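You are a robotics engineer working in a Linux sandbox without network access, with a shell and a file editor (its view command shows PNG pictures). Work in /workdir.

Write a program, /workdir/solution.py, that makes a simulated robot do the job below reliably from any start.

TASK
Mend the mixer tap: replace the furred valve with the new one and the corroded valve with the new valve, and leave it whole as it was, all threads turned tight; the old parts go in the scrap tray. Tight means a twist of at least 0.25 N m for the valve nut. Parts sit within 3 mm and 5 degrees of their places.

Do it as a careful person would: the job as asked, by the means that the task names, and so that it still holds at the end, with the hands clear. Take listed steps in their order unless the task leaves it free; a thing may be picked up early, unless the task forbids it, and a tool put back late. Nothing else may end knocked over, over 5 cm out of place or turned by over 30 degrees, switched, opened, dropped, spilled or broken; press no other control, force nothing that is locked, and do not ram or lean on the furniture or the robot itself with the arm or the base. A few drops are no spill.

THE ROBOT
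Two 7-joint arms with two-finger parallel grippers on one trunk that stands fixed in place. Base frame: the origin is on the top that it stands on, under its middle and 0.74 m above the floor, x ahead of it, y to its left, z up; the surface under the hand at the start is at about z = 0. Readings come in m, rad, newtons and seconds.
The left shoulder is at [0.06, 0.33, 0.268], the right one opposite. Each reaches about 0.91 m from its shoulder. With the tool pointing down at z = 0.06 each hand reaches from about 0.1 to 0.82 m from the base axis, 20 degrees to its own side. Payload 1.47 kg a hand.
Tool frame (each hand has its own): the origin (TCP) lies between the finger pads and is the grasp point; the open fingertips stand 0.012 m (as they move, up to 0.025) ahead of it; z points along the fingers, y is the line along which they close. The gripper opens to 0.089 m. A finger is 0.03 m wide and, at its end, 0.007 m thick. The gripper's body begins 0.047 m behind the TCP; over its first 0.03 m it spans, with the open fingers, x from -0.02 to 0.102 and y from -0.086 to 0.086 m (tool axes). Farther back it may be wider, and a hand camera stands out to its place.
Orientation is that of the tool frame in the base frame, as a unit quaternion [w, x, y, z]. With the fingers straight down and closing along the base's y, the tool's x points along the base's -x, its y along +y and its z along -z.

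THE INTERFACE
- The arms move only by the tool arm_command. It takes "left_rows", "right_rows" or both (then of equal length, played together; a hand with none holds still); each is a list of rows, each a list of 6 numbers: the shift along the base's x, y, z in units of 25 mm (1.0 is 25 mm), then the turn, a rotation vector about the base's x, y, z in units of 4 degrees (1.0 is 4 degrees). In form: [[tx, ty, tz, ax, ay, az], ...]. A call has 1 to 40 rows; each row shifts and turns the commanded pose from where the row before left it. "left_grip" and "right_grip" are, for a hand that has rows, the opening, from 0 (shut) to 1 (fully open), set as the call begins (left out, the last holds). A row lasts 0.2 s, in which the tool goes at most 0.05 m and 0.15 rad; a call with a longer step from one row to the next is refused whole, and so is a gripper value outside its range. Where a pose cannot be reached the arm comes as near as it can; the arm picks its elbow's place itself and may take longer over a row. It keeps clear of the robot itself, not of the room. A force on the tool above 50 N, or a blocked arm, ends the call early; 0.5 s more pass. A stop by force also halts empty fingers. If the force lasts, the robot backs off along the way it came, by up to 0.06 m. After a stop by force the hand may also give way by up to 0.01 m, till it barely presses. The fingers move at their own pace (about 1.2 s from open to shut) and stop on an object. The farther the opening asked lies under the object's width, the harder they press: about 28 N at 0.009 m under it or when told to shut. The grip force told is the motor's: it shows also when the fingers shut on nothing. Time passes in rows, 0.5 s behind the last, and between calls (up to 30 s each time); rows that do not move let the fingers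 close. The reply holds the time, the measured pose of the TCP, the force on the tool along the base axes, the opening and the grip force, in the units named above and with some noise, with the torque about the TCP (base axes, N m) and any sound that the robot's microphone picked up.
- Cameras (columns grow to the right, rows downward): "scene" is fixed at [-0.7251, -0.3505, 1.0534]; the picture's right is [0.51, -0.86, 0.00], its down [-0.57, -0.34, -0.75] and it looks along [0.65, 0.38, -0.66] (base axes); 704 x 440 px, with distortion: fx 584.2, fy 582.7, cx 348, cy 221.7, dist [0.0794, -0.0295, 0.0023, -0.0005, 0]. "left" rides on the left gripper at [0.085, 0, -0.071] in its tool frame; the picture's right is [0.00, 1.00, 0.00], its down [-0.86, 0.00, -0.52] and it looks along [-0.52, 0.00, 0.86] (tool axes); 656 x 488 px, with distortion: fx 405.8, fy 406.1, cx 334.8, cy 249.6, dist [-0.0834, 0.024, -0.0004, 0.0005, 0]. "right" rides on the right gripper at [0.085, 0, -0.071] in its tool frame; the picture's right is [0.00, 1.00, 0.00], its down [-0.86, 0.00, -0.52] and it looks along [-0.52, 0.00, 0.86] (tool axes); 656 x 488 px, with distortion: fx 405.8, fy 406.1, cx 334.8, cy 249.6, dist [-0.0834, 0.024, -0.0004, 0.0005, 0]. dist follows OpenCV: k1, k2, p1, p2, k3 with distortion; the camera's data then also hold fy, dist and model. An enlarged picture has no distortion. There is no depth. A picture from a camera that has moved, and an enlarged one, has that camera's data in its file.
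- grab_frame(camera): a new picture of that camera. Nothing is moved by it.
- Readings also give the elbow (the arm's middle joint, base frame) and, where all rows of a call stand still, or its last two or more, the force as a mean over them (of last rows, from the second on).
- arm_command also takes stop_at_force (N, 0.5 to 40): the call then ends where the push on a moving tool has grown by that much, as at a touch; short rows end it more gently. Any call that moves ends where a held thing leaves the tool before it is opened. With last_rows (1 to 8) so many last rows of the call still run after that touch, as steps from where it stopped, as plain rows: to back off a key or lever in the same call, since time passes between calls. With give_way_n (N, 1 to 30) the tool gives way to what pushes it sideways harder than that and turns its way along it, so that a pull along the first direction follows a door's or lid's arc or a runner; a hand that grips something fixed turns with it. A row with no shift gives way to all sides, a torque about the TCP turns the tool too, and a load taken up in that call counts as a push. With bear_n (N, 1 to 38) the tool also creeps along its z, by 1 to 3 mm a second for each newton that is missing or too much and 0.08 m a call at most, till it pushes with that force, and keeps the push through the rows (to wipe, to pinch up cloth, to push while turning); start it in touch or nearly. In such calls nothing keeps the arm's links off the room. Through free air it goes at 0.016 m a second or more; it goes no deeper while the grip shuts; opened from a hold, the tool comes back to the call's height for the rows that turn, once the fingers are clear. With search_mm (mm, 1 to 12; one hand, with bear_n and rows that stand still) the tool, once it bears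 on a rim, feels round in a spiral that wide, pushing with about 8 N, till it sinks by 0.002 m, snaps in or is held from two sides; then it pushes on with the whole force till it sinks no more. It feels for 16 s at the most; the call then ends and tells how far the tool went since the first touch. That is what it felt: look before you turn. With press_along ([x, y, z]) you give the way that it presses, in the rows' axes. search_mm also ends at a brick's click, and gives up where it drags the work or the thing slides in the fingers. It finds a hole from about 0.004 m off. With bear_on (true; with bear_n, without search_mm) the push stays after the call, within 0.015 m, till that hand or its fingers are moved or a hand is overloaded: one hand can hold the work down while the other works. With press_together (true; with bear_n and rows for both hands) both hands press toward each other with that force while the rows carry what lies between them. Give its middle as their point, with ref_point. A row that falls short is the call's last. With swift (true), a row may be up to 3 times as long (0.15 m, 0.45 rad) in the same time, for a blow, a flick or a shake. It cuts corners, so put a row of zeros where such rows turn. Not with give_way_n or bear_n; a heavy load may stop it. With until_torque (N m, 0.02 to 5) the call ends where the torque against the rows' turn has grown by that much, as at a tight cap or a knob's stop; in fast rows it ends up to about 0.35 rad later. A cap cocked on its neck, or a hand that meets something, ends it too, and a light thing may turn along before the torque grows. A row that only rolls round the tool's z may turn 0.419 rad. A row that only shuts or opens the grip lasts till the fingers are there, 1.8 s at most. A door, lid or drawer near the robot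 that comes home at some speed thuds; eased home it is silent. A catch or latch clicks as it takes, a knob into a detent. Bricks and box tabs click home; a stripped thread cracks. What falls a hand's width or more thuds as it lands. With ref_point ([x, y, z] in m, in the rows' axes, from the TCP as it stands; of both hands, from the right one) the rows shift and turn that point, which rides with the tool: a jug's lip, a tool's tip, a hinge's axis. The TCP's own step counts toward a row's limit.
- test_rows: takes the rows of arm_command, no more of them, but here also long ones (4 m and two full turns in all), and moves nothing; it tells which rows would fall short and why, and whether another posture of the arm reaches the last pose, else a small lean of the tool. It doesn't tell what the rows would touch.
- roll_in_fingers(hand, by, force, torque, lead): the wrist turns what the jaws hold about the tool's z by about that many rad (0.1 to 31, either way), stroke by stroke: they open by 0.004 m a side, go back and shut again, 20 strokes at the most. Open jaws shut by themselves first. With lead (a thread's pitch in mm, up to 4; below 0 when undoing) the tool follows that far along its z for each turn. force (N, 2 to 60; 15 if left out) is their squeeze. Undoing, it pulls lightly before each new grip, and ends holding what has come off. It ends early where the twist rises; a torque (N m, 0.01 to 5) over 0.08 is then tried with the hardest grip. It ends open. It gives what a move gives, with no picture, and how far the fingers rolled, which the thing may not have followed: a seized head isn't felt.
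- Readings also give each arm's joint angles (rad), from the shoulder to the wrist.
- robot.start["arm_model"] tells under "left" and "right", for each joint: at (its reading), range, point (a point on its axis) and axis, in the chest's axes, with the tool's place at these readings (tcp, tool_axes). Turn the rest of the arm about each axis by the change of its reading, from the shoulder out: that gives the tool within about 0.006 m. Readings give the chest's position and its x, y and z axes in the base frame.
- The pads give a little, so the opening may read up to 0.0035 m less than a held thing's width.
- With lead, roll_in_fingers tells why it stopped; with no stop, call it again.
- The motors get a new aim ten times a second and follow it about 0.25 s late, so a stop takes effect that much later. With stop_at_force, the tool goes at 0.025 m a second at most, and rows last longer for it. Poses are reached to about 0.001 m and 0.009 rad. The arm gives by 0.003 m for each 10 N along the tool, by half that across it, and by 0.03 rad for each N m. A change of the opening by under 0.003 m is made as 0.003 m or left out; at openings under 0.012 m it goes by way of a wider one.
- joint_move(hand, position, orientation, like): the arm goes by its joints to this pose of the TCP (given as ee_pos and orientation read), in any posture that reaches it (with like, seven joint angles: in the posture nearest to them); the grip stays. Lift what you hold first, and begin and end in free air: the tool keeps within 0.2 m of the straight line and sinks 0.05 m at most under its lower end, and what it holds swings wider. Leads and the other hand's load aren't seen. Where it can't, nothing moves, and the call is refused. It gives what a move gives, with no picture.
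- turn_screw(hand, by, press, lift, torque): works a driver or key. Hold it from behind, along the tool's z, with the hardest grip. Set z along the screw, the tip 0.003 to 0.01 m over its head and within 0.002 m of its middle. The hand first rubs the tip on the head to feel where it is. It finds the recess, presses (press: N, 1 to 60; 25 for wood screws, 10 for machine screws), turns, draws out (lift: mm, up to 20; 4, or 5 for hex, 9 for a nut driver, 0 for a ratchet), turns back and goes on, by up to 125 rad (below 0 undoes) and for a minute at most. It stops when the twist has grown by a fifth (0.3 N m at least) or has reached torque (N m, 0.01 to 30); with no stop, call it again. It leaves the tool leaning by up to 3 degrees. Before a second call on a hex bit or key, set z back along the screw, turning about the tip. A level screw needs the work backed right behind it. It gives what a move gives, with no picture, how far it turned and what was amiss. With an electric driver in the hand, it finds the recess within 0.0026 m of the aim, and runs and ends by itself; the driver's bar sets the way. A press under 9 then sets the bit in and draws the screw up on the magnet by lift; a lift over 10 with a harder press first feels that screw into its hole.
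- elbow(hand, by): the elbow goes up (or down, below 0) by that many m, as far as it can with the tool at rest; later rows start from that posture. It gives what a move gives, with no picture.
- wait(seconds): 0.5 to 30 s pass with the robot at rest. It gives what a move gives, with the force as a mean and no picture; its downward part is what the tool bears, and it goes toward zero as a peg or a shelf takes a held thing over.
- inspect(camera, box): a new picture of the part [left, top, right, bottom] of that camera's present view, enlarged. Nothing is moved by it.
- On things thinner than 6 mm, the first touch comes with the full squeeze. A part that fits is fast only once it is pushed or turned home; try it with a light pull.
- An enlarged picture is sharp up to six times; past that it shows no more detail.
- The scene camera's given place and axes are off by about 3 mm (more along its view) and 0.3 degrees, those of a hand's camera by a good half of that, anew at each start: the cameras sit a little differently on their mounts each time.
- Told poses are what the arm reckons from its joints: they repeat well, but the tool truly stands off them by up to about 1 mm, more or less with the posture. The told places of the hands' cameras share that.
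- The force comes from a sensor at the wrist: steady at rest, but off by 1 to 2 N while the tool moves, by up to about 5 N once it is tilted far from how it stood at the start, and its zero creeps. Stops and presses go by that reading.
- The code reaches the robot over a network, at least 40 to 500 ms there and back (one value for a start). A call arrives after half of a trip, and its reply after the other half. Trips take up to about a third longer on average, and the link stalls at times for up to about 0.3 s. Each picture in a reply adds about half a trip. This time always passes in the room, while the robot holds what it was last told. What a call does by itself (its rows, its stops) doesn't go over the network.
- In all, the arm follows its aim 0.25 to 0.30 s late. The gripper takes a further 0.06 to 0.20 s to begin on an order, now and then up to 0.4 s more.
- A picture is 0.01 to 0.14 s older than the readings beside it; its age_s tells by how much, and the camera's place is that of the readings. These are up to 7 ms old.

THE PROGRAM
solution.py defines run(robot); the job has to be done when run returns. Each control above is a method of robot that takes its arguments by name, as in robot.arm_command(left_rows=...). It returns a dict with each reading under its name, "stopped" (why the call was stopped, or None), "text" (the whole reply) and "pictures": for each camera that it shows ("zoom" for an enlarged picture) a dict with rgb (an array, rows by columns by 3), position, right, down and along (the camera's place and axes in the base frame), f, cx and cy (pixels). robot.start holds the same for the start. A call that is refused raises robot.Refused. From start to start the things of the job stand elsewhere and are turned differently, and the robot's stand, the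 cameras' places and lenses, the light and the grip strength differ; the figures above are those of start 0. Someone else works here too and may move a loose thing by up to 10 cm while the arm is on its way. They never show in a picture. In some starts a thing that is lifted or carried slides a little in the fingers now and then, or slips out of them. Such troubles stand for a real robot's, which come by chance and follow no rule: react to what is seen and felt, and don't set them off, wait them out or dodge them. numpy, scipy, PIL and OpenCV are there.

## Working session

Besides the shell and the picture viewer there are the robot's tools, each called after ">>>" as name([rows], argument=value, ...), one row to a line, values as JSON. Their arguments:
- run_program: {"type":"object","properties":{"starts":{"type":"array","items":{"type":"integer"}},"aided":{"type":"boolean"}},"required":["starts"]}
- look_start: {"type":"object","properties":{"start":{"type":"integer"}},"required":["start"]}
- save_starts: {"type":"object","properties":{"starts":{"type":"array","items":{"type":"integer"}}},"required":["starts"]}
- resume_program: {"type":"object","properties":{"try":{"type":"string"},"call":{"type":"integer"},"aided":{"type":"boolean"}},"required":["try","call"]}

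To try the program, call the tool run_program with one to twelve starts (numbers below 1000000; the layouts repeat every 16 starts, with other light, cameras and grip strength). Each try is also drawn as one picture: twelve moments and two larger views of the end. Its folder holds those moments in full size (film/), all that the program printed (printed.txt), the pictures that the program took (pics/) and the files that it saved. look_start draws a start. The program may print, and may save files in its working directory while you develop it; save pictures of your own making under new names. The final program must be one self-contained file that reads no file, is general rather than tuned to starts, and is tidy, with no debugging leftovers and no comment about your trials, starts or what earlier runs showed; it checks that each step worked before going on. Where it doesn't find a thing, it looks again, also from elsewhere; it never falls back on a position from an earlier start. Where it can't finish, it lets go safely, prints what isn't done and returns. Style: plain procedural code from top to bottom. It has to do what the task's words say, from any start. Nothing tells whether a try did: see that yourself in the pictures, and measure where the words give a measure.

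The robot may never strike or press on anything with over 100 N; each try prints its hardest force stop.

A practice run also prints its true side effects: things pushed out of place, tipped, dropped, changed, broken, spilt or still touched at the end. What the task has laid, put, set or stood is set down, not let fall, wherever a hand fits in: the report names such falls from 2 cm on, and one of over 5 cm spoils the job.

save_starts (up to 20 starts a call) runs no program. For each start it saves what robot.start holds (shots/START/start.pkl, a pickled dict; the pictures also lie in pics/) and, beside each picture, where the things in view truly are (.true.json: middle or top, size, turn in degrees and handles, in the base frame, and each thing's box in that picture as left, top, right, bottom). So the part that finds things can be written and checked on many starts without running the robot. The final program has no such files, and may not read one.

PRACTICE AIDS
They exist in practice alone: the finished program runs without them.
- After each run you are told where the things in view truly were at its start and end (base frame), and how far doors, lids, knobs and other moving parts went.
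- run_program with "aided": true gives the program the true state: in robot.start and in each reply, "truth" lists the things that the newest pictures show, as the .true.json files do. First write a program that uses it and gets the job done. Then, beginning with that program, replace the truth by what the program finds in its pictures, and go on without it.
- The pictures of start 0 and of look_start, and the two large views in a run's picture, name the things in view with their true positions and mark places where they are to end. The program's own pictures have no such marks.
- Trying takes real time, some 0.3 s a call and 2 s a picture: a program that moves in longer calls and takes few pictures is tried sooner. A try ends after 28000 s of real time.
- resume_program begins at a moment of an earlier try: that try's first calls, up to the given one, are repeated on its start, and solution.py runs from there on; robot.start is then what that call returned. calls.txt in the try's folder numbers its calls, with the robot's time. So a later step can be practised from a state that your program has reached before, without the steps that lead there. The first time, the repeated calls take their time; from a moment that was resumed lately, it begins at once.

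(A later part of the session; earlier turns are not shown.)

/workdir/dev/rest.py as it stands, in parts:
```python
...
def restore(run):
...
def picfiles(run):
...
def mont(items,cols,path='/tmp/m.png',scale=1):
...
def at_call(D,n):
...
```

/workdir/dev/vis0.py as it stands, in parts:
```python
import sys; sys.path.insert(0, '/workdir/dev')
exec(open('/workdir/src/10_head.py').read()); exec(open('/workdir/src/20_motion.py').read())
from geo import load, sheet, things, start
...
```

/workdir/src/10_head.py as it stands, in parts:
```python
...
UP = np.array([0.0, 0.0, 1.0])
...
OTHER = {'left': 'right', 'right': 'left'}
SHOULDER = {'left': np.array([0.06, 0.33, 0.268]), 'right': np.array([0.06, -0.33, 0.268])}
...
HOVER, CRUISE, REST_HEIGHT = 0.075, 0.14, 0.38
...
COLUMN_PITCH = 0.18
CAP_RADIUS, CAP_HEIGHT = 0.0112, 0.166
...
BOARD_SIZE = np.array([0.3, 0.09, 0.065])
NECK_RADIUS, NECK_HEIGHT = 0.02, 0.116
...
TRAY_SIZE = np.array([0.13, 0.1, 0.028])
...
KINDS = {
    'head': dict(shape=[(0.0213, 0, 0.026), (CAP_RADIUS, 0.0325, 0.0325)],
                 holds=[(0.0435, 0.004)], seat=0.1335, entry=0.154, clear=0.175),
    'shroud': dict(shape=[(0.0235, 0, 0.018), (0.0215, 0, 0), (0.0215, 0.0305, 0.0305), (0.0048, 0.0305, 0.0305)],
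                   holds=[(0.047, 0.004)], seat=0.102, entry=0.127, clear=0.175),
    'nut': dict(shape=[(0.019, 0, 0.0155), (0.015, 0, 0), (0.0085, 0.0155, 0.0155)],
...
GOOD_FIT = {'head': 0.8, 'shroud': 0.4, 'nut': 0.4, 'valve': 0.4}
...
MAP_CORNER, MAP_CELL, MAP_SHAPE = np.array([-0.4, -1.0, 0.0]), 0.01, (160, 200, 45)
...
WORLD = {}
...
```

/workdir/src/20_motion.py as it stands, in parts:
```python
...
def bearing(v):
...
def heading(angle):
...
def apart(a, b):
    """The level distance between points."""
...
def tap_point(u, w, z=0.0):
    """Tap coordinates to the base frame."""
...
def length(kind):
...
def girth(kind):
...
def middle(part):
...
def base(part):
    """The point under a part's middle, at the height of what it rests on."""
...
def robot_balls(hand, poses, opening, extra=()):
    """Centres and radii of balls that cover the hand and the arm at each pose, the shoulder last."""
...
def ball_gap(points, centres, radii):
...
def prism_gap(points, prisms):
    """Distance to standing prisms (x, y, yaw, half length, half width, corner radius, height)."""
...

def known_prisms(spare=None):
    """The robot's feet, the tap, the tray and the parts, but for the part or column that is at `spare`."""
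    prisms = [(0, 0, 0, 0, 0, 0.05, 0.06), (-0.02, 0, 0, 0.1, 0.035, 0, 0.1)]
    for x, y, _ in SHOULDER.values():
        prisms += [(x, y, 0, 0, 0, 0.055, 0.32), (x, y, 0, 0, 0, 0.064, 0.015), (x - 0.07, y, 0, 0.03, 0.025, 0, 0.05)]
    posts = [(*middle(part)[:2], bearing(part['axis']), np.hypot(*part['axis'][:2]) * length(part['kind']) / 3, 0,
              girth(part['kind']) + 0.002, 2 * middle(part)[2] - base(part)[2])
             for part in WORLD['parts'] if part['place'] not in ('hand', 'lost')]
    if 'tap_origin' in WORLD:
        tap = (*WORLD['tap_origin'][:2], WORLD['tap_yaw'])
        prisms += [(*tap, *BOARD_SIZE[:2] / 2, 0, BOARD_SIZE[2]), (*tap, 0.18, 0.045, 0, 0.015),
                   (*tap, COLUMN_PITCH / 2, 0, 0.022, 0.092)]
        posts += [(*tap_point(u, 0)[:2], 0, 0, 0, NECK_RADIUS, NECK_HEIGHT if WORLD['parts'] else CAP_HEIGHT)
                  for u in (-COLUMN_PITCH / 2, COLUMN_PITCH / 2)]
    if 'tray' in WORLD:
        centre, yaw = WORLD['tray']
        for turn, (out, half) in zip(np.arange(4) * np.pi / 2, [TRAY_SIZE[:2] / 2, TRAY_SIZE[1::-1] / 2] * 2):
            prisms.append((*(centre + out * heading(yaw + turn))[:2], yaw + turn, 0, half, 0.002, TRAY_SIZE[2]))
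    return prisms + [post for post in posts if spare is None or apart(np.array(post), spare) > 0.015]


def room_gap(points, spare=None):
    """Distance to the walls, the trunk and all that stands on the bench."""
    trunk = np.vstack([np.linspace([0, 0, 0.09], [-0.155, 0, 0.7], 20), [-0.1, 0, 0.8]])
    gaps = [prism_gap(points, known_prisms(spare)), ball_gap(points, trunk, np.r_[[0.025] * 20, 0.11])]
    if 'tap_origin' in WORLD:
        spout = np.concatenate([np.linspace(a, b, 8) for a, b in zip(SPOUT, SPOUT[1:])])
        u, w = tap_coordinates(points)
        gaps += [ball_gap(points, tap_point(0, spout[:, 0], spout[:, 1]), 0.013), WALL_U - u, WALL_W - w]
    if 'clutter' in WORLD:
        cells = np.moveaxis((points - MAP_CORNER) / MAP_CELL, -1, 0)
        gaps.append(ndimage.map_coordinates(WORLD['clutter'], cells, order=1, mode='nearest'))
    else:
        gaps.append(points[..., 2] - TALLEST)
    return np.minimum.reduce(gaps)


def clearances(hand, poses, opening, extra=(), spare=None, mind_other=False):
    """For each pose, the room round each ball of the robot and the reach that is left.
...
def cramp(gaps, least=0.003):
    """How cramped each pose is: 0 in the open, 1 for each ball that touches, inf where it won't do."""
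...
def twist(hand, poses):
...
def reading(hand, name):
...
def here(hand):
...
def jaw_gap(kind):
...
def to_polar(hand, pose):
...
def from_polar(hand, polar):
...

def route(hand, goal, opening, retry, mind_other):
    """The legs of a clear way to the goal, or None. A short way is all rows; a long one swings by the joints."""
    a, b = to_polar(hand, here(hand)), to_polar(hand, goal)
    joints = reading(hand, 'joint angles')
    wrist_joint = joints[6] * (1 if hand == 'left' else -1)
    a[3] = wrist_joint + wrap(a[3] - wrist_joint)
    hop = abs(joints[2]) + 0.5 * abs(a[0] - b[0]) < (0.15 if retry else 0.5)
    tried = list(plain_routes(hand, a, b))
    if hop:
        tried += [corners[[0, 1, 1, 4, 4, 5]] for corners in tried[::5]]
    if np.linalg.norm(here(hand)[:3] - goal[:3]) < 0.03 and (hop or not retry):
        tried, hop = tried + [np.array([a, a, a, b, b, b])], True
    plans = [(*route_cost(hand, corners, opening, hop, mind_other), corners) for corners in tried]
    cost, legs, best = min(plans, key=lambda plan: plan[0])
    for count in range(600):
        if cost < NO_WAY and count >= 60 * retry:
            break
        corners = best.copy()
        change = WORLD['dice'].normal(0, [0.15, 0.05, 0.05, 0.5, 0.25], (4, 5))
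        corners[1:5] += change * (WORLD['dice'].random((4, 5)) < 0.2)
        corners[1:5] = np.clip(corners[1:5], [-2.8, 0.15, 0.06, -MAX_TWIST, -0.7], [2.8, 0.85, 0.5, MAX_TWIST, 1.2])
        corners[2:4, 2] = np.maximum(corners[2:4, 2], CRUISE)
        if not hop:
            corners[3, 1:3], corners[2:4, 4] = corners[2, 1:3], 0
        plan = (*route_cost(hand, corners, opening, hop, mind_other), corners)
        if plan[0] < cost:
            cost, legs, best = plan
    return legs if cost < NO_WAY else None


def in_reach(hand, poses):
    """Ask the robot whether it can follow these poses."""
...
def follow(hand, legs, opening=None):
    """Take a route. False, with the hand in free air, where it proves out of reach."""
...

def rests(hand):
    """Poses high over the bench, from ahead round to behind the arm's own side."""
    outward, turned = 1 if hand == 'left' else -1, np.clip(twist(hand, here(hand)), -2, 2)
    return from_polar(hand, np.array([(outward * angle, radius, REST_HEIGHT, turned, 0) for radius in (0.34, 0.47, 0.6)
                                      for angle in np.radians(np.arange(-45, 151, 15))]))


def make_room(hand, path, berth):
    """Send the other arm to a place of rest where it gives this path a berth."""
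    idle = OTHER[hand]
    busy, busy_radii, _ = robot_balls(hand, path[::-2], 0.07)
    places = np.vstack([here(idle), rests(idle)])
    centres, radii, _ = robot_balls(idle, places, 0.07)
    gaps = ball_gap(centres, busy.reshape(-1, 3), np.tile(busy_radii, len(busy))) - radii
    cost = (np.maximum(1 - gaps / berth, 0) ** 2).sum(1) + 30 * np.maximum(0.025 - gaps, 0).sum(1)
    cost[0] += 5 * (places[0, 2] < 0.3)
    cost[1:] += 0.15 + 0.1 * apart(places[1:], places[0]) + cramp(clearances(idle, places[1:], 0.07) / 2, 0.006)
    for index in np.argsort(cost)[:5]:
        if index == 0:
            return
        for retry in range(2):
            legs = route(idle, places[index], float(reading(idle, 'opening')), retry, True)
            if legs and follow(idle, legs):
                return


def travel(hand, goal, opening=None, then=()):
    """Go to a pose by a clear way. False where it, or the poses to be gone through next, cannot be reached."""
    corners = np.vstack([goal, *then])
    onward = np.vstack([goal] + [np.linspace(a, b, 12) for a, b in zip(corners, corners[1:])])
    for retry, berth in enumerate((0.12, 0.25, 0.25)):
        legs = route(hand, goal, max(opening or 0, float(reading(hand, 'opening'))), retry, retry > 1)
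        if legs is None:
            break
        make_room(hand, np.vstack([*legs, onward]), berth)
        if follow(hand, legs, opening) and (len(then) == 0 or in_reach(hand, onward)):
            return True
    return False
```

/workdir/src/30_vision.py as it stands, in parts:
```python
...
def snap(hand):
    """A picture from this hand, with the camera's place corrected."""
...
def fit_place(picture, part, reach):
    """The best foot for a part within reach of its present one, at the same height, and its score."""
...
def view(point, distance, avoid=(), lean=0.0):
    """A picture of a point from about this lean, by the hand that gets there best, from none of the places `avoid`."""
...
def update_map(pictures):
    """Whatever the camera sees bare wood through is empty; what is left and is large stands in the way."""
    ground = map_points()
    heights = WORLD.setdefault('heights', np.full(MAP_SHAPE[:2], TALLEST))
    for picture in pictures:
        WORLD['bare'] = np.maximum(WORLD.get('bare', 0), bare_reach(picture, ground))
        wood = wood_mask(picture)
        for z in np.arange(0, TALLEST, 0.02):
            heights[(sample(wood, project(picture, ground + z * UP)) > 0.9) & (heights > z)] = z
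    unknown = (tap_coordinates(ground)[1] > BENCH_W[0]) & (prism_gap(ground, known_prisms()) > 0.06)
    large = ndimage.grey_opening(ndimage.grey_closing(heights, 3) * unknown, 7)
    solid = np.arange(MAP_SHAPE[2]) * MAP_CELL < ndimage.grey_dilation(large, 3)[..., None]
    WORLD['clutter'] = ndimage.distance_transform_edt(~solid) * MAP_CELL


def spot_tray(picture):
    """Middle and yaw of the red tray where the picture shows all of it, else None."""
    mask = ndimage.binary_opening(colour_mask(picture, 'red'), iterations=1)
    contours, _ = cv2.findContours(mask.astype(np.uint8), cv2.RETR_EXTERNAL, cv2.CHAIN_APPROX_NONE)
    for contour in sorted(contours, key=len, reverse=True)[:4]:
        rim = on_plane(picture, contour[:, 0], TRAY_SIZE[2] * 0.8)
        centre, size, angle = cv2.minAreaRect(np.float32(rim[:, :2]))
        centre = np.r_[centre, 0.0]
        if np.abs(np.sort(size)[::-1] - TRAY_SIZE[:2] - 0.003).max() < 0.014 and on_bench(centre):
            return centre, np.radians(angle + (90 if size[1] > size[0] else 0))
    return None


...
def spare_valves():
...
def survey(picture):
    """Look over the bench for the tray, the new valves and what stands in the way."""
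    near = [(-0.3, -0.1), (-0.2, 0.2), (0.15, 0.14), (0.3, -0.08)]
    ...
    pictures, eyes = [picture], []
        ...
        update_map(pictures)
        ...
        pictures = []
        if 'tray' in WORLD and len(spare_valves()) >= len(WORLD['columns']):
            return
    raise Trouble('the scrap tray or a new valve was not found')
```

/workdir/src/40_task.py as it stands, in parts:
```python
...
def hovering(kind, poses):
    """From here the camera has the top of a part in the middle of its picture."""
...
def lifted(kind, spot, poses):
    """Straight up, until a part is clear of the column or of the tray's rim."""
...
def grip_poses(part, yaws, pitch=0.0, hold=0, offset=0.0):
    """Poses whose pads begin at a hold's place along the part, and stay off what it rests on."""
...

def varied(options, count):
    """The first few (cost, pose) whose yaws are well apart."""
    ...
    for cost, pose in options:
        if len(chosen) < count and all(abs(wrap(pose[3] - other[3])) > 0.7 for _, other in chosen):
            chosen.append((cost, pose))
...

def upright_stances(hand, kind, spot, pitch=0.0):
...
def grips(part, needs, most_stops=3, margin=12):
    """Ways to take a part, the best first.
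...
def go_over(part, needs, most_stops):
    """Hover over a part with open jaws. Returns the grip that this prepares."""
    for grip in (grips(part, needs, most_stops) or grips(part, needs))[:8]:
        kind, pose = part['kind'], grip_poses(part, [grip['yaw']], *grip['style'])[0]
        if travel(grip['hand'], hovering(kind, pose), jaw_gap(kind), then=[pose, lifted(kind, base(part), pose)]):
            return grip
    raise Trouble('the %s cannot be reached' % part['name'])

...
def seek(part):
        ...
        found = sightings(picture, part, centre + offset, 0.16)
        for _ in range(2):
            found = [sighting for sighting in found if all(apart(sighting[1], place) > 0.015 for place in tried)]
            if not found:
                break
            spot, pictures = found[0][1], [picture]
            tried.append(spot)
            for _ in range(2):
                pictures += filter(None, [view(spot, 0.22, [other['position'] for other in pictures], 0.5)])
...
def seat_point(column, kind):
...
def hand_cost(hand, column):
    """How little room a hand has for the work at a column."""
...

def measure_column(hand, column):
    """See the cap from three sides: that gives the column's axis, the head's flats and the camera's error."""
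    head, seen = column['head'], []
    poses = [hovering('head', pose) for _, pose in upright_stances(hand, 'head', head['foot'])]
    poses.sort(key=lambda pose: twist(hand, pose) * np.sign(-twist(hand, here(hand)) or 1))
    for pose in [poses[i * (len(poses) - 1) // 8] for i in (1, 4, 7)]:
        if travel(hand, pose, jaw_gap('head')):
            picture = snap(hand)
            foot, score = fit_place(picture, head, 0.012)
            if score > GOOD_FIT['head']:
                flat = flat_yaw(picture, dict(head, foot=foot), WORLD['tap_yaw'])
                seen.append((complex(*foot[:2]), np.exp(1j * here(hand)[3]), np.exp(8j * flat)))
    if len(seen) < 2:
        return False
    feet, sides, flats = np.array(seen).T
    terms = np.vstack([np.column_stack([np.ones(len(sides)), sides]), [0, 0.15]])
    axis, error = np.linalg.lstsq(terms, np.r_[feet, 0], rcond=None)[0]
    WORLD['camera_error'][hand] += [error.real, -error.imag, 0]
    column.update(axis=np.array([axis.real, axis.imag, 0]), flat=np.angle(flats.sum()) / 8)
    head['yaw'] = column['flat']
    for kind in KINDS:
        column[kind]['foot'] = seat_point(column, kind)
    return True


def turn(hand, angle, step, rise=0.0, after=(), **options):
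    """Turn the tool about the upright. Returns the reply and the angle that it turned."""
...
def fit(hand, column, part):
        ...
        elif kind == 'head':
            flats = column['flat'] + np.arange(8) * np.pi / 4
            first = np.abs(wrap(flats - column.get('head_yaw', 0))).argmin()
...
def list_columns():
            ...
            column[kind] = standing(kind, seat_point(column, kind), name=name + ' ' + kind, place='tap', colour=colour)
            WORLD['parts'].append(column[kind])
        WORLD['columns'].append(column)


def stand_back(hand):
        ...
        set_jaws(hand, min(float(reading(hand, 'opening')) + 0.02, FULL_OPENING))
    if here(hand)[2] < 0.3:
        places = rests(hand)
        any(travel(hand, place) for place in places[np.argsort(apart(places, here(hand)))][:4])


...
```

```bash
cd /workdir/dev && cat > c5.py <<'E'
from rest import *
D=restore('025_start32'); W=S.WORLD; parts=W['parts']; at_call(D,473); W['parts']=parts
W['dice']=np.random.default_rng(0)
print([e['name'] for e in D['log'][470:478]])
p=S.spare_valves()[0]
for hand in S.HANDS:
    print(hand, S.hand_cost(hand,W['column']))
    gs=S.grips(p,{(hand,0.0):0})
    for g in gs[:8]:
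        goal=S.hovering('valve',S.grip_poses(p,[g['yaw']],*g['style'])[0])
        legs=S.route(g['hand'],goal,0.039,0,False)
        print(g, goal, None if legs is None else [len(l) for l in legs])
E
python c5.py; grep -n "REFUSED\|test " ../runs/025_start32/printed.txt | cut -c1-250 | tail
```

```text
['arm_command', 'arm_command', 'arm_command', 'test_rows', 'arm_command', 'joint_move', 'test_rows', 'arm_command']
left 2.601046543925956
{'cost': np.float64(1.07187534142921), 'stops': 0, 'hand': 'left', 'yaw': np.float64(-1.5692113881133711), 'style': (np.float64(0.0), 0, 0)} [ 0.264  0.539  0.141 -1.569  0.   ] [11, 21, 5]
{'cost': np.float64(2.4289274044772458), 'stops': 0, 'hand': 'left', 'yaw': np.float64(-0.7838132247159229), 'style': (np.float64(0.0), 0, 0)} [ 0.264  0.539  0.141 -0.784  0.   ] [11, 21, 5]
{'cost': np.float64(7.961322253068177), 'stops': 1, 'hand': 'left', 'yaw': np.float64(-1.0456126125150722), 'style': (np.float64(-0.2617993877991494), 0, 0)} [ 0.277  0.516  0.141 -1.046 -0.262] [11, 20, 8]
{'cost': np.float64(8.298465283244495), 'stops': 1, 'hand': 'left', 'yaw': np.float64(4.452174531267065), 'style': (np.float64(-0.2617993877991494), 0, 0)} [ 0.258  0.514  0.141  4.452 -0.262] [12, 19, 8]
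{'cost': np.float64(8.62056872824395), 'stops': 1, 'hand': 'left', 'yaw': np.float64(-0.7838132247159229), 'style': (np.float64(-0.4886921905584123), 0, 0)} [ 0.298  0.506  0.135 -0.784 -0.489] [11, 20, 10]
{'cost': np.float64(8.986424186894766), 'stops': 1, 'hand': 'left', 'yaw': np.float64(-0.7838132247159229), 'style': (np.float64(-0.6108652381980153), 0, 0)} [ 0.305  0.498  0.129 -0.784 -0.611] [11, 19, 11]
{'cost': np.float64(9.227443674073953), 'stops': 1, 'hand': 'left', 'yaw': np.float64(2.0959800410747205), 'style': (np.float64(0.6981317007977318), 0, 0)} [0.297 0.483 0.124 2.096 0.698] [11, 22, 12]
{'cost': np.float64(9.2933033219145), 'stops': 1, 'hand': 'left', 'yaw': np.float64(2.6195788166730196), 'style': (np.float64(0.4886921905584123), 0, 0)} [0.305 0.515 0.135 2.62  0.489] [11, 27, 10]
right 2.620518535768792
{'cost': np.float64(7.961322253068177), 'stops': 1, 'hand': 'left', 'yaw': np.float64(-1.0456126125150722), 'style': (np.float64(-0.2617993877991494), 0, 0)} [ 0.277  0.516  0.141 -1.046 -0.262] [11, 20, 8]
{'cost': np.float64(8.07187534142921), 'stops': 1, 'hand': 'left', 'yaw': np.float64(-1.5692113881133711), 'style': (np.float64(0.0), 0, 0)} [ 0.264  0.539  0.141 -1.569  0.   ] [11, 21, 5]
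{'cost': np.float64(8.298465283244495), 'stops': 1, 'hand': 'left', 'yaw': np.float64(4.452174531267065), 'style': (np.float64(-0.2617993877991494), 0, 0)} [ 0.258  0.514  0.141  4.452 -0.262] [12, 19, 8]
{'cost': np.float64(8.62056872824395), 'stops': 1, 'hand': 'left', 'yaw': np.float64(-0.7838132247159229), 'style': (np.float64(-0.4886921905584123), 0, 0)} [ 0.298  0.506  0.135 -0.784 -0.489] [11, 20, 10]
{'cost': np.float64(8.986424186894766), 'stops': 1, 'hand': 'left', 'yaw': np.float64(-0.7838132247159229), 'style': (np.float64(-0.6108652381980153), 0, 0)} [ 0.305  0.498  0.129 -0.784 -0.611] [11, 19, 11]
{'cost': np.float64(9.227443674073953), 'stops': 1, 'hand': 'left', 'yaw': np.float64(2.0959800410747205), 'style': (np.float64(0.6981317007977318), 0, 0)} [0.297 0.483 0.124 2.096 0.698] [11, 22, 12]
{'cost': np.float64(9.2933033219145), 'stops': 1, 'hand': 'left', 'yaw': np.float64(2.6195788166730196), 'style': (np.float64(0.4886921905584123), 0, 0)} [0.305 0.515 0.135 2.62  0.489] [11, 27, 10]
{'cost': np.float64(9.428927404477246), 'stops': 1, 'hand': 'left', 'yaw': np.float64(-0.7838132247159229), 'style': (np.float64(0.0), 0, 0)} [ 0.264  0.539  0.141 -0.784  0.   ] [11, 21, 5]
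103:  126 test right hand would fall short: row 4 (row 4: the arm would meet the other arm; short by 0.009 m and 0.0 rad; another posture of the arm reaches the last pose)
```

```bash
cd /workdir/dev && cat > c5.py <<'E'
from rest import *
D=restore('025_start32'); W=S.WORLD; parts=W['parts']; at_call(D,473)
p=[q for q in parts if q['name']=='new valve' and q['place']=='bench'][0]
W['parts']=[q for q in parts if q['name']!='new valve']; S.update_map([]); W['parts']=parts
W['dice']=np.random.default_rng(0)
print(S.room_gap(p['foot'][None]+np.array([[0,0,z] for z in (0.02,0.06,0.1,0.15)]),spare=p['foot']))
print(len(S.grips(p,{('left',0.0):0})))
import cv2
h=W['heights']; im=np.uint8(255*h/0.28); im=cv2.cvtColor(cv2.resize(im,None,fx=4,fy=4,interpolation=cv2.INTER_NEAREST),cv2.COLOR_GRAY2RGB)
c=(p['foot']-S.MAP_CORNER)/S.MAP_CELL*4; cv2.circle(im,(int(c[1]),int(c[0])),5,(255,0,0),1)
ks=sorted(picfiles('025_start32'))[:6]
mont([im[:,:656][:488]]+[('025_start32',k) for k in ks[:5]],3,scale=0.8)
E
python c5.py
```

```text
[0.001 0.013 0.024 0.041]
0
```

View /tmp/m.png

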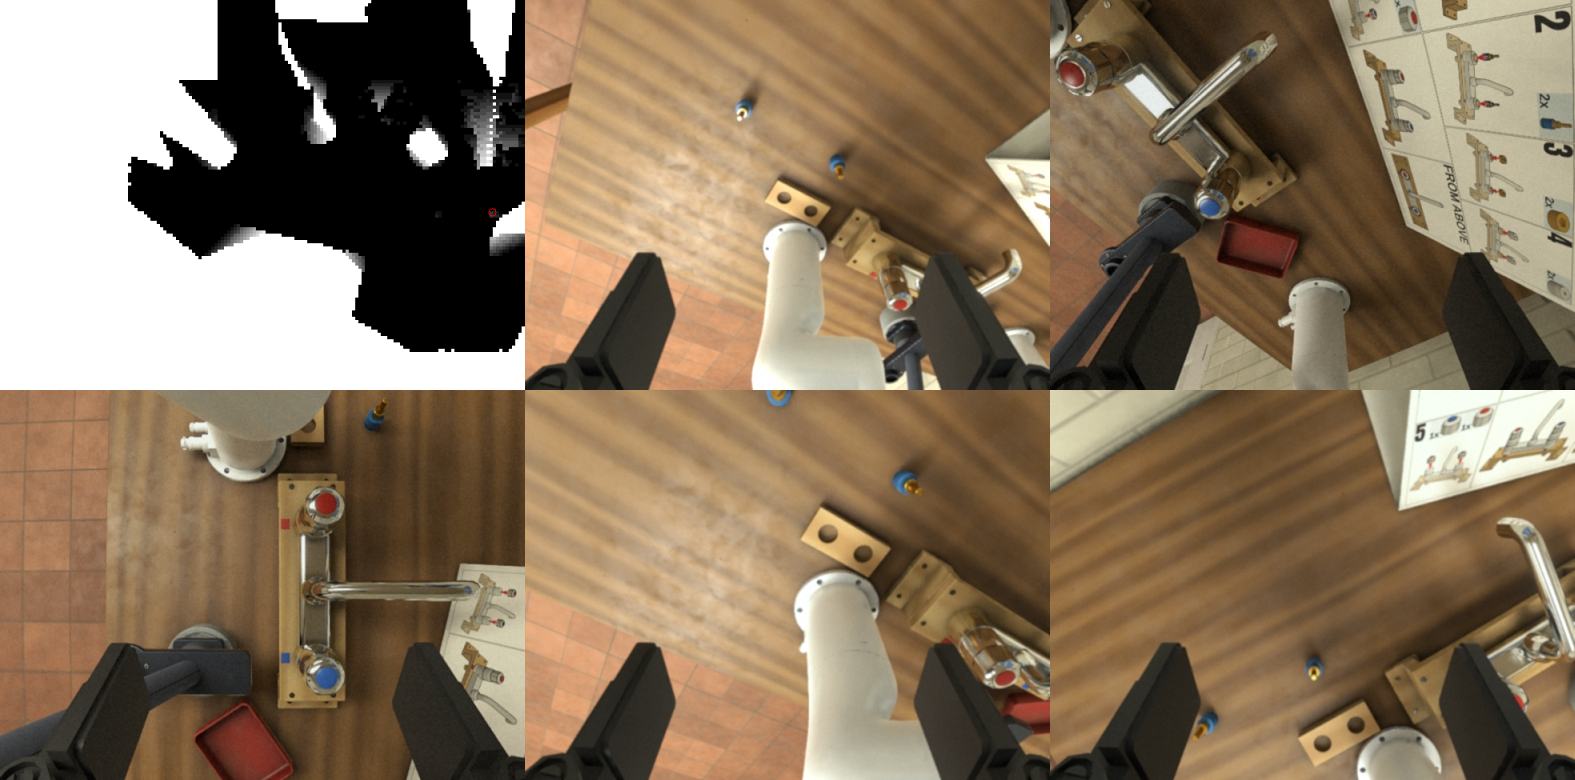

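```bash
cd /workdir && grep -n "make_room\|REFUSED\|test \|measure_column\|not fin" runs/025_start33/printed.txt | sed -n 1,200p | cut -c1-200 | tail -60
```

```text
1:  2 r 5 14 [-0.1754 -0.7364 0.3798 132 -0] j3 -0.53 F[-0.1 -0.1 -0.1] Tz 0.00 op 0.0890 g 0 make_room<travel<view<find_tap 
14:  22 l 34 13 [0.3916 -0.0022 0.3802 -69 0] j3 -0.18 F[-0.1 -0.1 -0.2] Tz 0.00 op 0.0890 g 0 make_room<travel<view<survey 
19:  30 r 47 11 [-0.0619 -0.7839 0.3805 -167 0] j3 -0.18 F[-0.2 0.2 0.0] Tz 0.00 op 0.0890 g 0 make_room<travel<measure_column 
20:  32 l 52 20 [0.2033 -0.1107 0.2407 164 -0] j3 0.08 F[0.1 -0.1 0.1] Tz 0.00 op 0.0579 g 0 travel<measure_column 
21:  33 pic left snap<measure_column
23:  35 l 58 19 [0.2030 -0.1109 0.2407 -75 -0] j3 0.16 F[-0.1 0.1 0.1] Tz 0.00 op 0.0579 g 0 travel<measure_column 
24:  36 pic left snap<measure_column
26:  38 l 63 17 [0.2037 -0.1103 0.2409 30 0] j3 0.21 F[0.1 0.1 0.2] Tz 0.01 op 0.0579 g 0 travel<measure_column 
27:  39 pic left snap<measure_column
86:  112 l 231 14 [0.4680 0.0947 0.3807 -28 0] j3 0.03 F[0.3 -0.2 0.1] Tz 0.01 op 0.0528 g 0 make_room<travel<go_over<pick_up 
105:  135 l 279 10 [0.5299 0.3304 0.3802 2 0] j3 -0.22 F[-0.4 -0.1 0.2] Tz 0.00 op 0.0528 g 0 make_room<travel<park<scrap 
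131:  168 r 340 9 [0.3003 -0.5703 0.3802 -159 0] j3 -0.06 F[0.2 0.2 0.5] Tz 0.00 op 0.0387 g 0 make_room<travel<go_over<pick_up 
164:  209 r 416 2 [0.3006 -0.5704 0.3500 -159 -0] j3 -0.06 F[-0.1 0.9 0.4] Tz 0.00 op 0.0387 g 0 make_room<travel<carry_over<put_on 
165:  210 r 418 JM [0.1211 -0.6650 0.3497 166 0] j3 -0.02 F[0.1 0.2 0.7] Tz 0.00 op 0.0387 g 0 make_room<travel<carry_over<put_on 
166:  211 r 420 JM [-0.1105 -0.6244 0.3504 125 -0] j3 -0.02 F[0.3 0.1 0.3] Tz 0.01 op 0.0387 g 0 make_room<travel<carry_over<put_on 
167:  213 r 423 6 [-0.1738 -0.7373 0.3790 125 0] j3 -0.04 F[-0.2 0.1 0.7] Tz 0.00 op 0.0387 g 0 make_room<travel<carry_over<put_on 
305:  355 r 712 10 [-0.3477 -0.5647 0.3800 95 0] j3 -0.37 F[-0.1 0.2 0.1] Tz -0.01 op 0.0387 g 0 make_room<travel<measure_column 
306:  356 test left hand would fall short: row 18 (row 18: the arm would meet the other arm; short by 0.012 m and 0.122 rad; no clear posture reaches the last pose from here; it does with the tool tur
307:  358 l 716 6 [0.1915 -0.1977 0.2410 -22 0] j3 0.28 F[-0.2 0.3 -0.1] Tz 0.00 op 0.0573 g 0 travel<measure_column 
308:  359 l 717 JM [0.1814 -0.1993 0.2411 -14 -0] j3 0.04 F[-0.1 0.2 -0.3] Tz 0.00 op 0.0573 g 0 travel<measure_column 
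309:  360 test left hand would fall short: row 12 (row 12: the arm would meet the other arm; short by 0.012 m and 0.122 rad; no clear posture reaches the last pose from here; it does with the tool tur
310:  361 test left hand would fall short: row 12, 13 (row 12: the arm would meet the other arm; short by 0.006 m and 0.087 rad; no clear posture reaches the last pose from here; it does with the tool
311:  362 test left hand would fall short: row 5 (row 5: the arm would meet the other arm; short by 0.008 m and 0.017 rad; no clear posture reaches the last pose from here; it does with the tool turne
312:  363 test left hand would fall short: row 5 (row 5: the arm would meet the other arm; short by 0.008 m and 0.017 rad; no clear posture reaches the last pose from here; it does with the tool turne
313:  364 test left hand would fall short: row 5 (row 5: the arm would meet the other arm; short by 0.008 m and 0.017 rad; no clear posture reaches the last pose from here; it does with the tool turne
314:  366 r 724 2 [-0.3294 -0.5555 0.3800 95 0] j3 -0.36 F[-0.2 0.4 0.8] Tz 0.00 op 0.0387 g 0 make_room<travel<measure_column 
315:  367 r 726 JM [-0.0270 -0.7720 0.3801 144 0] j3 -0.02 F[-0.4 -0.2 0.3] Tz 0.01 op 0.0387 g 0 make_room<travel<measure_column 
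316:  368 joint_move REFUSED it found no way there; nothing moved
317:  370 r 729 4 [0.0172 -0.7317 0.3494 149 -1] j3 0.01 F[0.0 -0.2 0.6] Tz 0.00 op 0.0387 g 0 make_room<travel<measure_column 
318:  371 joint_move REFUSED it found no way there; nothing moved
319:  373 r 731 3 [0.0173 -0.7310 0.3806 149 0] j3 0.01 F[-0.3 0.1 0.4] Tz -0.01 op 0.0387 g 0 make_room<travel<measure_column 
320:  374 joint_move REFUSED it found no way there; nothing moved
321:  376 r 734 2 [0.0173 -0.7311 0.3803 149 0] j3 0.01 F[-0.4 0.1 0.4] Tz -0.01 op 0.0387 g 0 make_room<travel<measure_column 
322:  377 joint_move REFUSED it found no way there; nothing moved
323:  379 r 736 2 [0.0173 -0.7311 0.3803 149 0] j3 0.01 F[-0.1 0.0 0.3] Tz -0.01 op 0.0387 g 0 make_room<travel<measure_column 
324:  380 joint_move REFUSED it found no way there; nothing moved
325:  382 r 739 3 [0.0757 -0.7334 0.3806 157 -0] j3 0.07 F[0.1 0.1 0.4] Tz 0.00 op 0.0387 g 0 make_room<travel<measure_column 
326:  383 joint_move REFUSED it found no way there; nothing moved
327:  385 r 741 2 [0.0755 -0.7334 0.3808 157 0] j3 0.07 F[-0.2 0.0 0.4] Tz 0.00 op 0.0387 g 0 make_room<travel<measure_column 
328:  386 joint_move REFUSED it found no way there; nothing moved
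329:  388 r 744 2 [0.0755 -0.7334 0.3807 157 0] j3 0.07 F[-0.3 0.0 0.7] Tz 0.00 op 0.0387 g 0 make_room<travel<measure_column 
330:  389 joint_move REFUSED it found no way there; nothing moved
331:  391 r 746 2 [0.0752 -0.7333 0.3503 157 -0] j3 0.06 F[-0.2 -0.1 0.7] Tz 0.00 op 0.0387 g 0 make_room<travel<measure_column 
332:  392 joint_move REFUSED it found no way there; nothing moved
333:  394 r 749 3 [0.0753 -0.7328 0.3799 157 0] j3 0.06 F[0.1 0.3 0.1] Tz -0.01 op 0.0387 g 0 make_room<travel<measure_column 
334:  395 joint_move REFUSED it found no way there; nothing moved
335:  396 test left hand would fall short: row 3, 4, 5, 6, 7, 8, 9, 10, 11, 12, 13, 14, 15, 16, 17 (row 3: the arm would meet the other arm; short by 0.004 m and 0.07 rad; no clear posture reaches the
336:  398 r 753 3 [0.0750 -0.7329 0.3796 157 -0] j3 0.05 F[-0.3 0.0 0.4] Tz 0.00 op 0.0387 g 0 make_room<travel<measure_column 
337:  399 r 754 JM [-0.1214 -0.6903 0.3795 129 -0] j3 -0.06 F[-0.1 0.1 0.3] Tz 0.01 op 0.0387 g 0 make_room<travel<measure_column 
338:  400 r 757 JM [-0.2887 -0.5325 0.3799 95 0] j3 -0.06 F[0.1 0.4 0.6] Tz 0.00 op 0.0387 g 0 make_room<travel<measure_column 
339:  402 r 760 4 [-0.3468 -0.5641 0.3810 95 -0] j3 -0.10 F[-0.1 0.1 0.4] Tz -0.01 op 0.0387 g 0 make_room<travel<measure_column 
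340:  403 test left hand would fall short: row 26 (row 26: the arm would meet the other arm; short by 0.017 m and 0.017 rad; no clear posture reaches the last pose from here; it does with the tool tur
341:  404 test left hand would fall short: row 20, 21 (row 20: the arm would meet the other arm; short by 0.008 m and 0.017 rad; no clear posture reaches the last pose from here; it does with the tool
342:not finished: neither hand can work at the cold column
```

```bash
cd /workdir/dev && cat > c6.py <<'E'
from rest import *
for run in ['025_start32','025_start34','025_start39','025_start41','025_start42']:
    D=restore(run); W=S.WORLD
    print(run,'tap yaw %.1f'%np.degrees(W['tap_yaw']))
    for c in W['columns']:
        if 'flat' in c: print('  ',c['name'],'flat-tap %.1f'%np.degrees((c['flat']-W['tap_yaw']+np.pi/8)%(np.pi/4)-np.pi/8),'head_yaw',np.degrees(c.get('head_yaw',0)).round(1))
    last={}
    for i,e in enumerate(D['log']):
        for t in e.get('reply',{}).get('truth',[]) or []:
            if 'tap head' in t['name'] and e['name']=='grab_frame':
                v=(t['yaw'],round(t['centre'][2],2))
                if last.get(t['name'])!=v: print('     ',i+1,t['name'],v,e['who']); last[t['name']]=v
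E
python c6.py
```

```text
025_start32 tap yaw -89.9
   hot flat-tap 3.7 head_yaw 48.8
   cold flat-tap 0.5 head_yaw 315.6
      3 hot tap head (-90.0, 0.15) snap<tap_pictures<find_tap
      3 cold tap head (-90.0, 0.15) snap<tap_pictures<find_tap
      60 hot tap head (-79.0, 0.15) snap<park<strip
      76 hot tap head (-79.0, 0.02) snap<park<strip
      329 hot tap head (-90.0, 0.2) _inhand<put_on<fit
      365 hot tap head (-91.0, 0.15) snap<measure_column
      386 cold tap head (-45.0, 0.15) snap<park<strip
      401 cold tap head (-46.0, 0.02) snap<park<strip
025_start34 tap yaw -0.2
   hot flat-tap -4.7 head_yaw 40.2
   cold flat-tap 3.9 head_yaw 3.7
      3 hot tap head (0.0, 0.15) snap<view<find_tap
      3 cold tap head (0.0, 0.15) snap<view<find_tap
      48 hot tap head (20.0, 0.15) snap<park<strip
      63 hot tap head (20.0, 0.02) snap<park<strip
      242 hot tap head (-5.0, 0.19) _inhand<put_on<fit
      269 hot tap head (-5.0, 0.15) snap<measure_column
      289 cold tap head (27.0, 0.15) snap<park<strip
      304 cold tap head (27.0, 0.02) snap<park<strip
      459 cold tap head (2.0, 0.2) _inhand<put_on<fit
      493 cold tap head (2.0, 0.15) snap<view<see_tray<check_tray
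025_start39 tap yaw -90.0
   hot flat-tap 0.8 head_yaw 45.8
      3 hot tap head (-90.0, 0.15) snap<view<find_tap
      3 cold tap head (-90.0, 0.15) snap<view<find_tap
      54 hot tap head (-91.0, 0.15) snap<park<strip
      71 hot tap head (-91.0, 0.02) snap<park<strip
025_start41 tap yaw -90.0
   hot flat-tap -0.7 head_yaw 44.3
   cold flat-tap 1.0 head_yaw 270.9
      8 hot tap head (-90.0, 0.15) snap<view<find_tap
      8 cold tap head (-90.0, 0.15) snap<view<find_tap
      68 hot tap head (-69.0, 0.15) snap<park<strip
      84 hot tap head (-69.0, 0.02) snap<park<strip
      306 hot tap head (-90.0, 0.2) _inhand<put_on<fit
      353 hot tap head (-90.0, 0.15) snap<measure_column
      372 cold tap head (-76.0, 0.15) snap<park<strip
      391 cold tap head (-75.0, 0.02) snap<park<strip
      789 cold tap head (-89.0, 0.19) _inhand<put_on<fit
      831 cold tap head (-89.0, 0.15) snap<view<see_tray<check_tray
025_start42 tap yaw -90.0
   hot flat-tap 4.0 head_yaw 49.0
   cold flat-tap 0.9 head_yaw 315.9
      3 hot tap head (-90.0, 0.15) snap<tap_pictures<find_tap
      3 cold tap head (-90.0, 0.15) snap<tap_pictures<find_tap
      73 hot tap head (-124.0, 0.15) snap<park<strip
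      91 hot tap head (-124.0, 0.02) snap<park<strip
      280 hot tap head (-87.0, 0.19) _inhand<put_on<fit
      314 hot tap head (-85.0, 0.15) snap<measure_column
      334 cold tap head (29.0, 0.15) snap<park<strip
      351 cold tap head (30.0, 0.02) snap<park<strip
      538 cold tap head (-90.0, 0.2) _inhand<put_on<fit
      565 cold tap head (-89.0, 0.15) snap<view<see_tray<check_tray
```

```bash
cd /workdir && cp -r src old/src_025 && python - <<'E'
import re
def sub(path, old, new):
    s=open(path).read(); assert s.count(old)==1,(path,old[:60],s.count(old)); open(path,'w').write(s.replace(old,new))
M='src/20_motion.py'; V='src/30_vision.py'; T='src/40_task.py'
s=open(M).read()
a=s.index('def known_prisms(spare=None):'); b=s.index('def room_gap(')
s=s[:a]+'''def fixed_prisms():
    """The robot's feet, the tap's board and body, and the tray's walls."""
    prisms = [(0, 0, 0, 0, 0, 0.05, 0.06), (-0.02, 0, 0, 0.1, 0.035, 0, 0.1)]
    for x, y, _ in SHOULDER.values():
        prisms += [(x, y, 0, 0, 0, 0.055, 0.32), (x, y, 0, 0, 0, 0.064, 0.015), (x - 0.07, y, 0, 0.03, 0.025, 0, 0.05)]
    if 'tap_origin' in WORLD:
        tap = (*WORLD['tap_origin'][:2], WORLD['tap_yaw'])
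        prisms += [(*tap, *BOARD_SIZE[:2] / 2, 0, BOARD_SIZE[2]), (*tap, 0.18, 0.045, 0, 0.015),
                   (*tap, COLUMN_PITCH / 2, 0, 0.022, 0.092)]
    if 'tray' in WORLD:
        centre, yaw = WORLD['tray']
        for turn, (out, half) in zip(np.arange(4) * np.pi / 2, [TRAY_SIZE[:2] / 2, TRAY_SIZE[1::-1] / 2] * 2):
            prisms.append((*(centre + out * heading(yaw + turn))[:2], yaw + turn, 0, half, 0.002, TRAY_SIZE[2]))
    return prisms


def known_prisms(spare=None):
    """The fixed things, the columns and the parts, but for the column or part that is at `spare`."""
    posts = [(*middle(part)[:2], bearing(part['axis']), np.hypot(*part['axis'][:2]) * length(part['kind']) / 3, 0,
              girth(part['kind']) + 0.002, 2 * middle(part)[2] - base(part)[2])
             for part in WORLD['parts'] if part['place'] not in ('hand', 'lost')]
    if 'tap_origin' in WORLD:
        posts += [(*tap_point(u, 0)[:2], 0, 0, 0, NECK_RADIUS, NECK_HEIGHT if WORLD['parts'] else CAP_HEIGHT)
                  for u in (-COLUMN_PITCH / 2, COLUMN_PITCH / 2)]
    return fixed_prisms() + [post for post in posts if spare is None or apart(np.array(post), spare) > 0.015]


'''+s[b:]
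a=s.index('def rests(hand):')
s=s[:a]+'''def rests(hand):
    """Poses high over the bench, from ahead round to behind the arm's own side."""
    outward, turned = 1 if hand == 'left' else -1, np.clip(twist(hand, here(hand)), -2, 2)
    return from_polar(hand, np.array([(outward * angle, radius, REST_HEIGHT, turned, 0) for radius in (0.34, 0.46, 0.58)
                                      for angle in np.radians(np.arange(-45, 151, 15))]))


def retire(hand, places):
    """Go to the first of these places of rest to which there is a way past the other arm."""
    for place in places:
        for careful in (True, False):
            legs = route(hand, place, None, careful, True)
            if legs and follow(hand, legs):
                return


def withdraw(hand):
    """Go to a place of rest nearby, unless the hand is high up already."""
    places = rests(hand)
    cost = apart(places, here(hand)) + cramp(clearances(hand, places, 0.07, mind_other=True)[:, :-1] / 2, 0.006)
    if here(hand)[2] < 0.3:
        retire(hand, places[np.argsort(cost)[:4]])


def make_room(hand, path, berth):
    """Send the other arm to a place of rest where it gives this path a berth."""
    idle = OTHER[hand]
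    busy, busy_radii, _ = robot_balls(hand, path[::-2], 0.07)
    places = np.vstack([here(idle), rests(idle)])
    centres, radii, _ = robot_balls(idle, places, 0.07)
    gaps = ball_gap(centres, busy.reshape(-1, 3), np.tile(busy_radii, len(busy))) - radii
    cost = (np.maximum(1 - gaps / berth, 0) ** 2).sum(1) + 30 * np.maximum(0.025 - gaps, 0).sum(1)
    cost[0] += 5 * (places[0, 2] < 0.3)
    cost[1:] += 0.15 + 0.1 * apart(places[1:], places[0]) + cramp(clearances(idle, places[1:], 0.07)[:, :-1] / 2, 0.006)
    retire(idle, [places[index] for index in np.argsort(cost)[:3] if cost[index] < cost[0]])


def travel(hand, goal, opening=None, then=()):
    """Go to a pose by a clear way. False where it, or the poses to be gone through next, cannot be reached."""
    corners = np.vstack([goal, *then])
    onward = np.vstack([goal] + [np.linspace(a, b, 12) for a, b in zip(corners, corners[1:])])
    for attempt, berth in enumerate((0.12, 0.25, 0.25)):
        if attempt == 2:
            withdraw(hand)
        legs = route(hand, goal, opening, attempt > 0, False)
        if legs:
            make_room(hand, np.vstack([*legs, onward]), berth)
            legs = attempt == 2 and route(hand, goal, opening, True, True) or legs
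            if follow(hand, legs, opening) and (len(then) == 0 or in_reach(hand, onward)):
                return True
    return False
'''
open(M,'w').write(s)
sub(M,'''def route(hand, goal, opening, retry, mind_other):
    """The legs of a clear way to the goal, or None. A short way is all rows; a long one swings by the joints."""
    a, b = to_polar(hand, here(hand)), to_polar(hand, goal)
''','''def route(hand, goal, opening, careful, mind_other):
    """The legs of a clear way to the goal, or None. A short way is all rows; a long one swings by the joints."""
    a, b = to_polar(hand, here(hand)), to_polar(hand, goal)
    opening = max(opening or 0, float(reading(hand, 'opening')))
''')
sub(M,'(0.15 if retry else 0.5)','(0.15 if careful else 0.5)')
sub(M,'(hop or not retry)','(hop or not careful)')
sub(M,'count >= 60 * retry','count >= 60 * careful')
sub(V,"(prism_gap(ground, known_prisms()) > 0.06)","(prism_gap(ground, fixed_prisms()) > 0.06)")
sub(V,'''def spot_tray(picture):''','''def map_round(point):
    """Look at a place from above where the map has something tall or unseen near it."""
    if WORLD['clutter'][tuple(np.clip((point + 0.05 * UP - MAP_CORNER) // MAP_CELL, 0, np.subtract(MAP_SHAPE, 1)).astype(int))] < 0.13:
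        update_map(filter(None, [view(point, 0.48)]))


def spot_tray(picture):''')
sub(V,'''        if 'tray' in WORLD and len(spare_valves()) >= len(WORLD['columns']):
            return
''','''        if 'tray' in WORLD and len(spare_valves()) >= len(WORLD['columns']):
            for point in [WORLD['tray'][0]] + [valve['foot'] for valve in spare_valves()]:
                map_round(point)
            return
''')
sub(T,'''def varied(options, count):''','''def varied(options, count, spread=0.7):''')
sub(T,'''other[3])) > 0.7 for''','''other[3])) > spread for''')
s=open(T).read()
a=s.index('def measure_column('); b=s.index('def turn(hand')
s=s[:a]+'''def measure_column(hand, column):
    """See the cap from several sides: that gives the column's axis and the camera's error."""
    head, seen = column['head'], []
    options = varied(upright_stances(hand, 'head', head['foot']), 4, 1.2)
    poses = [pose for index, (cost, pose) in enumerate(options) if index < 2 or cost < options[0][0] + 1]
    for pose in sorted(poses, key=lambda pose: twist(hand, pose) * np.sign(-twist(hand, here(hand)) or 1)):
        if travel(hand, hovering('head', pose), jaw_gap('head')):
            foot, score = fit_place(snap(hand), head, 0.012)
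            if score > GOOD_FIT['head']:
                seen.append((complex(*foot[:2]), np.exp(1j * here(hand)[3])))
    if len(seen) < 2:
        return False
    feet, sides = np.array(seen).T
    terms = np.vstack([np.column_stack([np.ones(len(sides)), sides]), [0, 0.15]])
    axis, error = np.linalg.lstsq(terms, np.r_[feet, 0], rcond=None)[0]
    WORLD['camera_error'][hand] += [error.real, -error.imag, 0]
    column['axis'] = np.array([axis.real, axis.imag, 0])
    for kind in KINDS:
        column[kind]['foot'] = seat_point(column, kind)
    return True


'''+s[b:]
open(T,'w').write(s)
sub(T,"flats = column['flat'] + np.arange(8) * np.pi / 4","flats = WORLD['tap_yaw'] + np.arange(8) * np.pi / 4")
sub(T,'''            WORLD['parts'].append(column[kind])
''','''            WORLD['parts'].append(column[kind])
        column['head']['yaw'] = WORLD['tap_yaw']
''')
sub(T,'''    if here(hand)[2] < 0.3:
        places = rests(hand)
        any(travel(hand, place) for place in places[np.argsort(apart(places, here(hand)))][:4])
''','''    withdraw(hand)
''')
sub(T,'''    for grip in (grips(part, needs, most_stops) or grips(part, needs))[:8]:
        kind, pose = part['kind'], grip_poses(part, [grip['yaw']], *grip['style'])[0]
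        if travel(grip['hand'], hovering(kind, pose), jaw_gap(kind), then=[pose, lifted(kind, base(part), pose)]):
            return grip
''','''    for _ in range(2):
        for grip in (grips(part, needs, most_stops) or grips(part, needs))[:8]:
            kind, pose = part['kind'], grip_poses(part, [grip['yaw']], *grip['style'])[0]
            if travel(grip['hand'], hovering(kind, pose), jaw_gap(kind), then=[pose, lifted(kind, base(part), pose)]):
                return grip
        map_round(base(part))
''')
E
cat dev/mock.py | head -60; cat dev/sum.sh; cat build.sh
```

```text
import pickle,sys,time,types,numpy as np,glob
from scipy.spatial.transform import Rotation as R
S=types.ModuleType('S'); exec(compile(''.join(open(f).read() for f in sorted(glob.glob('/workdir/src/*.py'))),'solution.py','exec'),S.__dict__)
np.set_printoptions(suppress=True,precision=3,linewidth=200)
class Robot:
    class Refused(Exception): pass
    def __init__(s,start): s.start=start; s.now={k:v for k,v in start.items() if k.startswith(('left','right'))}; s.n=0; s.rows=0; s.maxz=[]
    def rep(s,text=''): s.n+=1; return dict(s.now,text=text,stopped=None)
    def put(s,h,p,q):
        s.now[h+'_ee_pos']=list(p); s.now[h+'_orientation']=list(np.roll(q.as_quat(),1)); S.WORLD['now'].update(s.now)
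        s.now[h+'_joint angles']=list(S.posture(h,S.here(h)[None])[0][0])
    def arm_command(s,**a):
        h='left' if 'left_rows' in a else 'right'; p=np.array(s.now[h+'_ee_pos']); q=R.from_quat(np.roll(s.now[h+'_orientation'],-1))
        for r in a[h+'_rows']:
            assert np.linalg.norm(r[:3])*0.025<=0.05 and (np.radians(4*np.linalg.norm(r[3:]))<=0.15 or (np.linalg.norm(r[3:5])<0.3 and np.radians(4*abs(r[5]))<0.41)),r
            p=p+0.025*np.array(r[:3]); q=R.from_rotvec(np.radians(4*np.array(r[3:])))*q; s.rows+=1
        if h+'_grip' in a: s.now[h+'_opening']=a[h+'_grip']*0.089 or s.width
        s.put(h,p,q); return s.rep()
    def joint_move(s,hand,position,orientation,like): s.put(hand,position,R.from_quat(np.roll(orientation,-1))); return s.rep()
    def test_rows(s,**a): return s.rep('every row is in reach')
def wrap(name,pre=None,post=None):
    f=getattr(S,name)
    def g(*a,**k):
        if pre: pre(*a,**k)
        r=f(*a,**k)
        if post: post(r,*a,**k)
        return r
    setattr(S,name,g)
def setup(s):
    D=pickle.load(open(f'/workdir/runs/024_start{s}/log.pkl','rb')); W=S.WORLD; W.clear(); w=D['world']; rb=Robot(D['start'])
    W.update(robot=rb,now=dict(rb.now),parts=[],columns=[],held={},dice=np.random.default_rng(0),camera_error={h:np.zeros(3) for h in S.HANDS},**{k:w[k] for k in ('tap_origin','tap_yaw','tray','heights','bare')})
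    S.list_columns(); S.update_map([])
    first=next(e for e in D['log'] if e.get('parts') and 'measure_column' in e['who'])
    for p in first['parts']:
        if p['name']=='new valve': W['parts'].append(S.standing('valve',p['foot'],name='new valve'))
    rb.now.update({k:v for k,v in first['reply'].items() if k.startswith(('left','right'))}); W['now'].update(rb.now)
    return rb
S.snap=lambda h:None; S.look_again=lambda h,p:None; S.bare_reach=lambda *a:np.ones((1,1)); S.see_tray=lambda p:None
S.fit_place=lambda pic,part,r:(part['foot'],2); S.flat_yaw=lambda p,h,g:g; S.press_cap=lambda *a:None; S.holds_fast=lambda *a:True
def _sd(hand,column,yaws):
    del S.WORLD['held'][hand]; column['nut'].update(place='tap',foot=S.seat_point(column,'nut')); S.straight(hand,S.hovering('nut',S.here(hand))); return True
S.screw_down=_sd
wrap('close_on',pre=lambda h,p,pose,w:setattr(S.WORLD['robot'],'width',w))
wrap('unscrew',pre=lambda h,c:(setattr(S.WORLD['robot'],'width',0.0385),print(' stroke %.0f'%np.degrees(np.ptp(S.turning_yaws(h,c))),end='')))
wrap('pick_up',post=lambda g,part,*a:print(' | %s %s c%.0f s%d%s'%(part['name'],g['hand'][0],g['cost'],g['stops'],'' if not any(g['style']) else ' (%.0f,%d,%g)'%(np.degrees(g['style'][0]),*g['style'][1:])),end=''))
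wrap('let_go',pre=lambda h,place,z:place=='bench' and print(' ->%s'%S.here(h)[:2].round(2),end=''))
wrap('route',post=lambda r,h,g,*a:r is None and print(' NOROUTE',h[0],g,end=''))
if __name__=='__main__':
  for s in map(int,sys.argv[1:]):
    t=time.time(); rb=setup(s); print('\n==',s,end='')
    try:
        for c in S.WORLD['columns']: S.mend(c)
        for h in S.HANDS: S.stand_back(h)
    except S.Trouble as e: print('\nTROUBLE',e)
    print('\n  calls',rb.n,'rows',rb.rows,'%.0f s'%(time.time()-t))
#!/bin/sh
# summary of a run number
for d in /workdir/runs/$1_*; do echo "== $(basename $d) $(grep -c ' test ' $d/printed.txt) short tests, $(grep -c REFUSED $d/printed.txt) refused, $(grep cpu $d/printed.txt)"; grep -v '^ ' $d/printed.txt | grep -v '^cpu' | cut -c1-200; grep -h "SEEK\|DROP\|Error" $d/printed.txt | cut -c1-200; done
#!/bin/sh
cd /workdir
if [ "$1" = final ]; then cat src/*.py > solution.py; else cat src/*.py dev/tail.py $1 > solution.py; fi
python3 -c "import solution"
```

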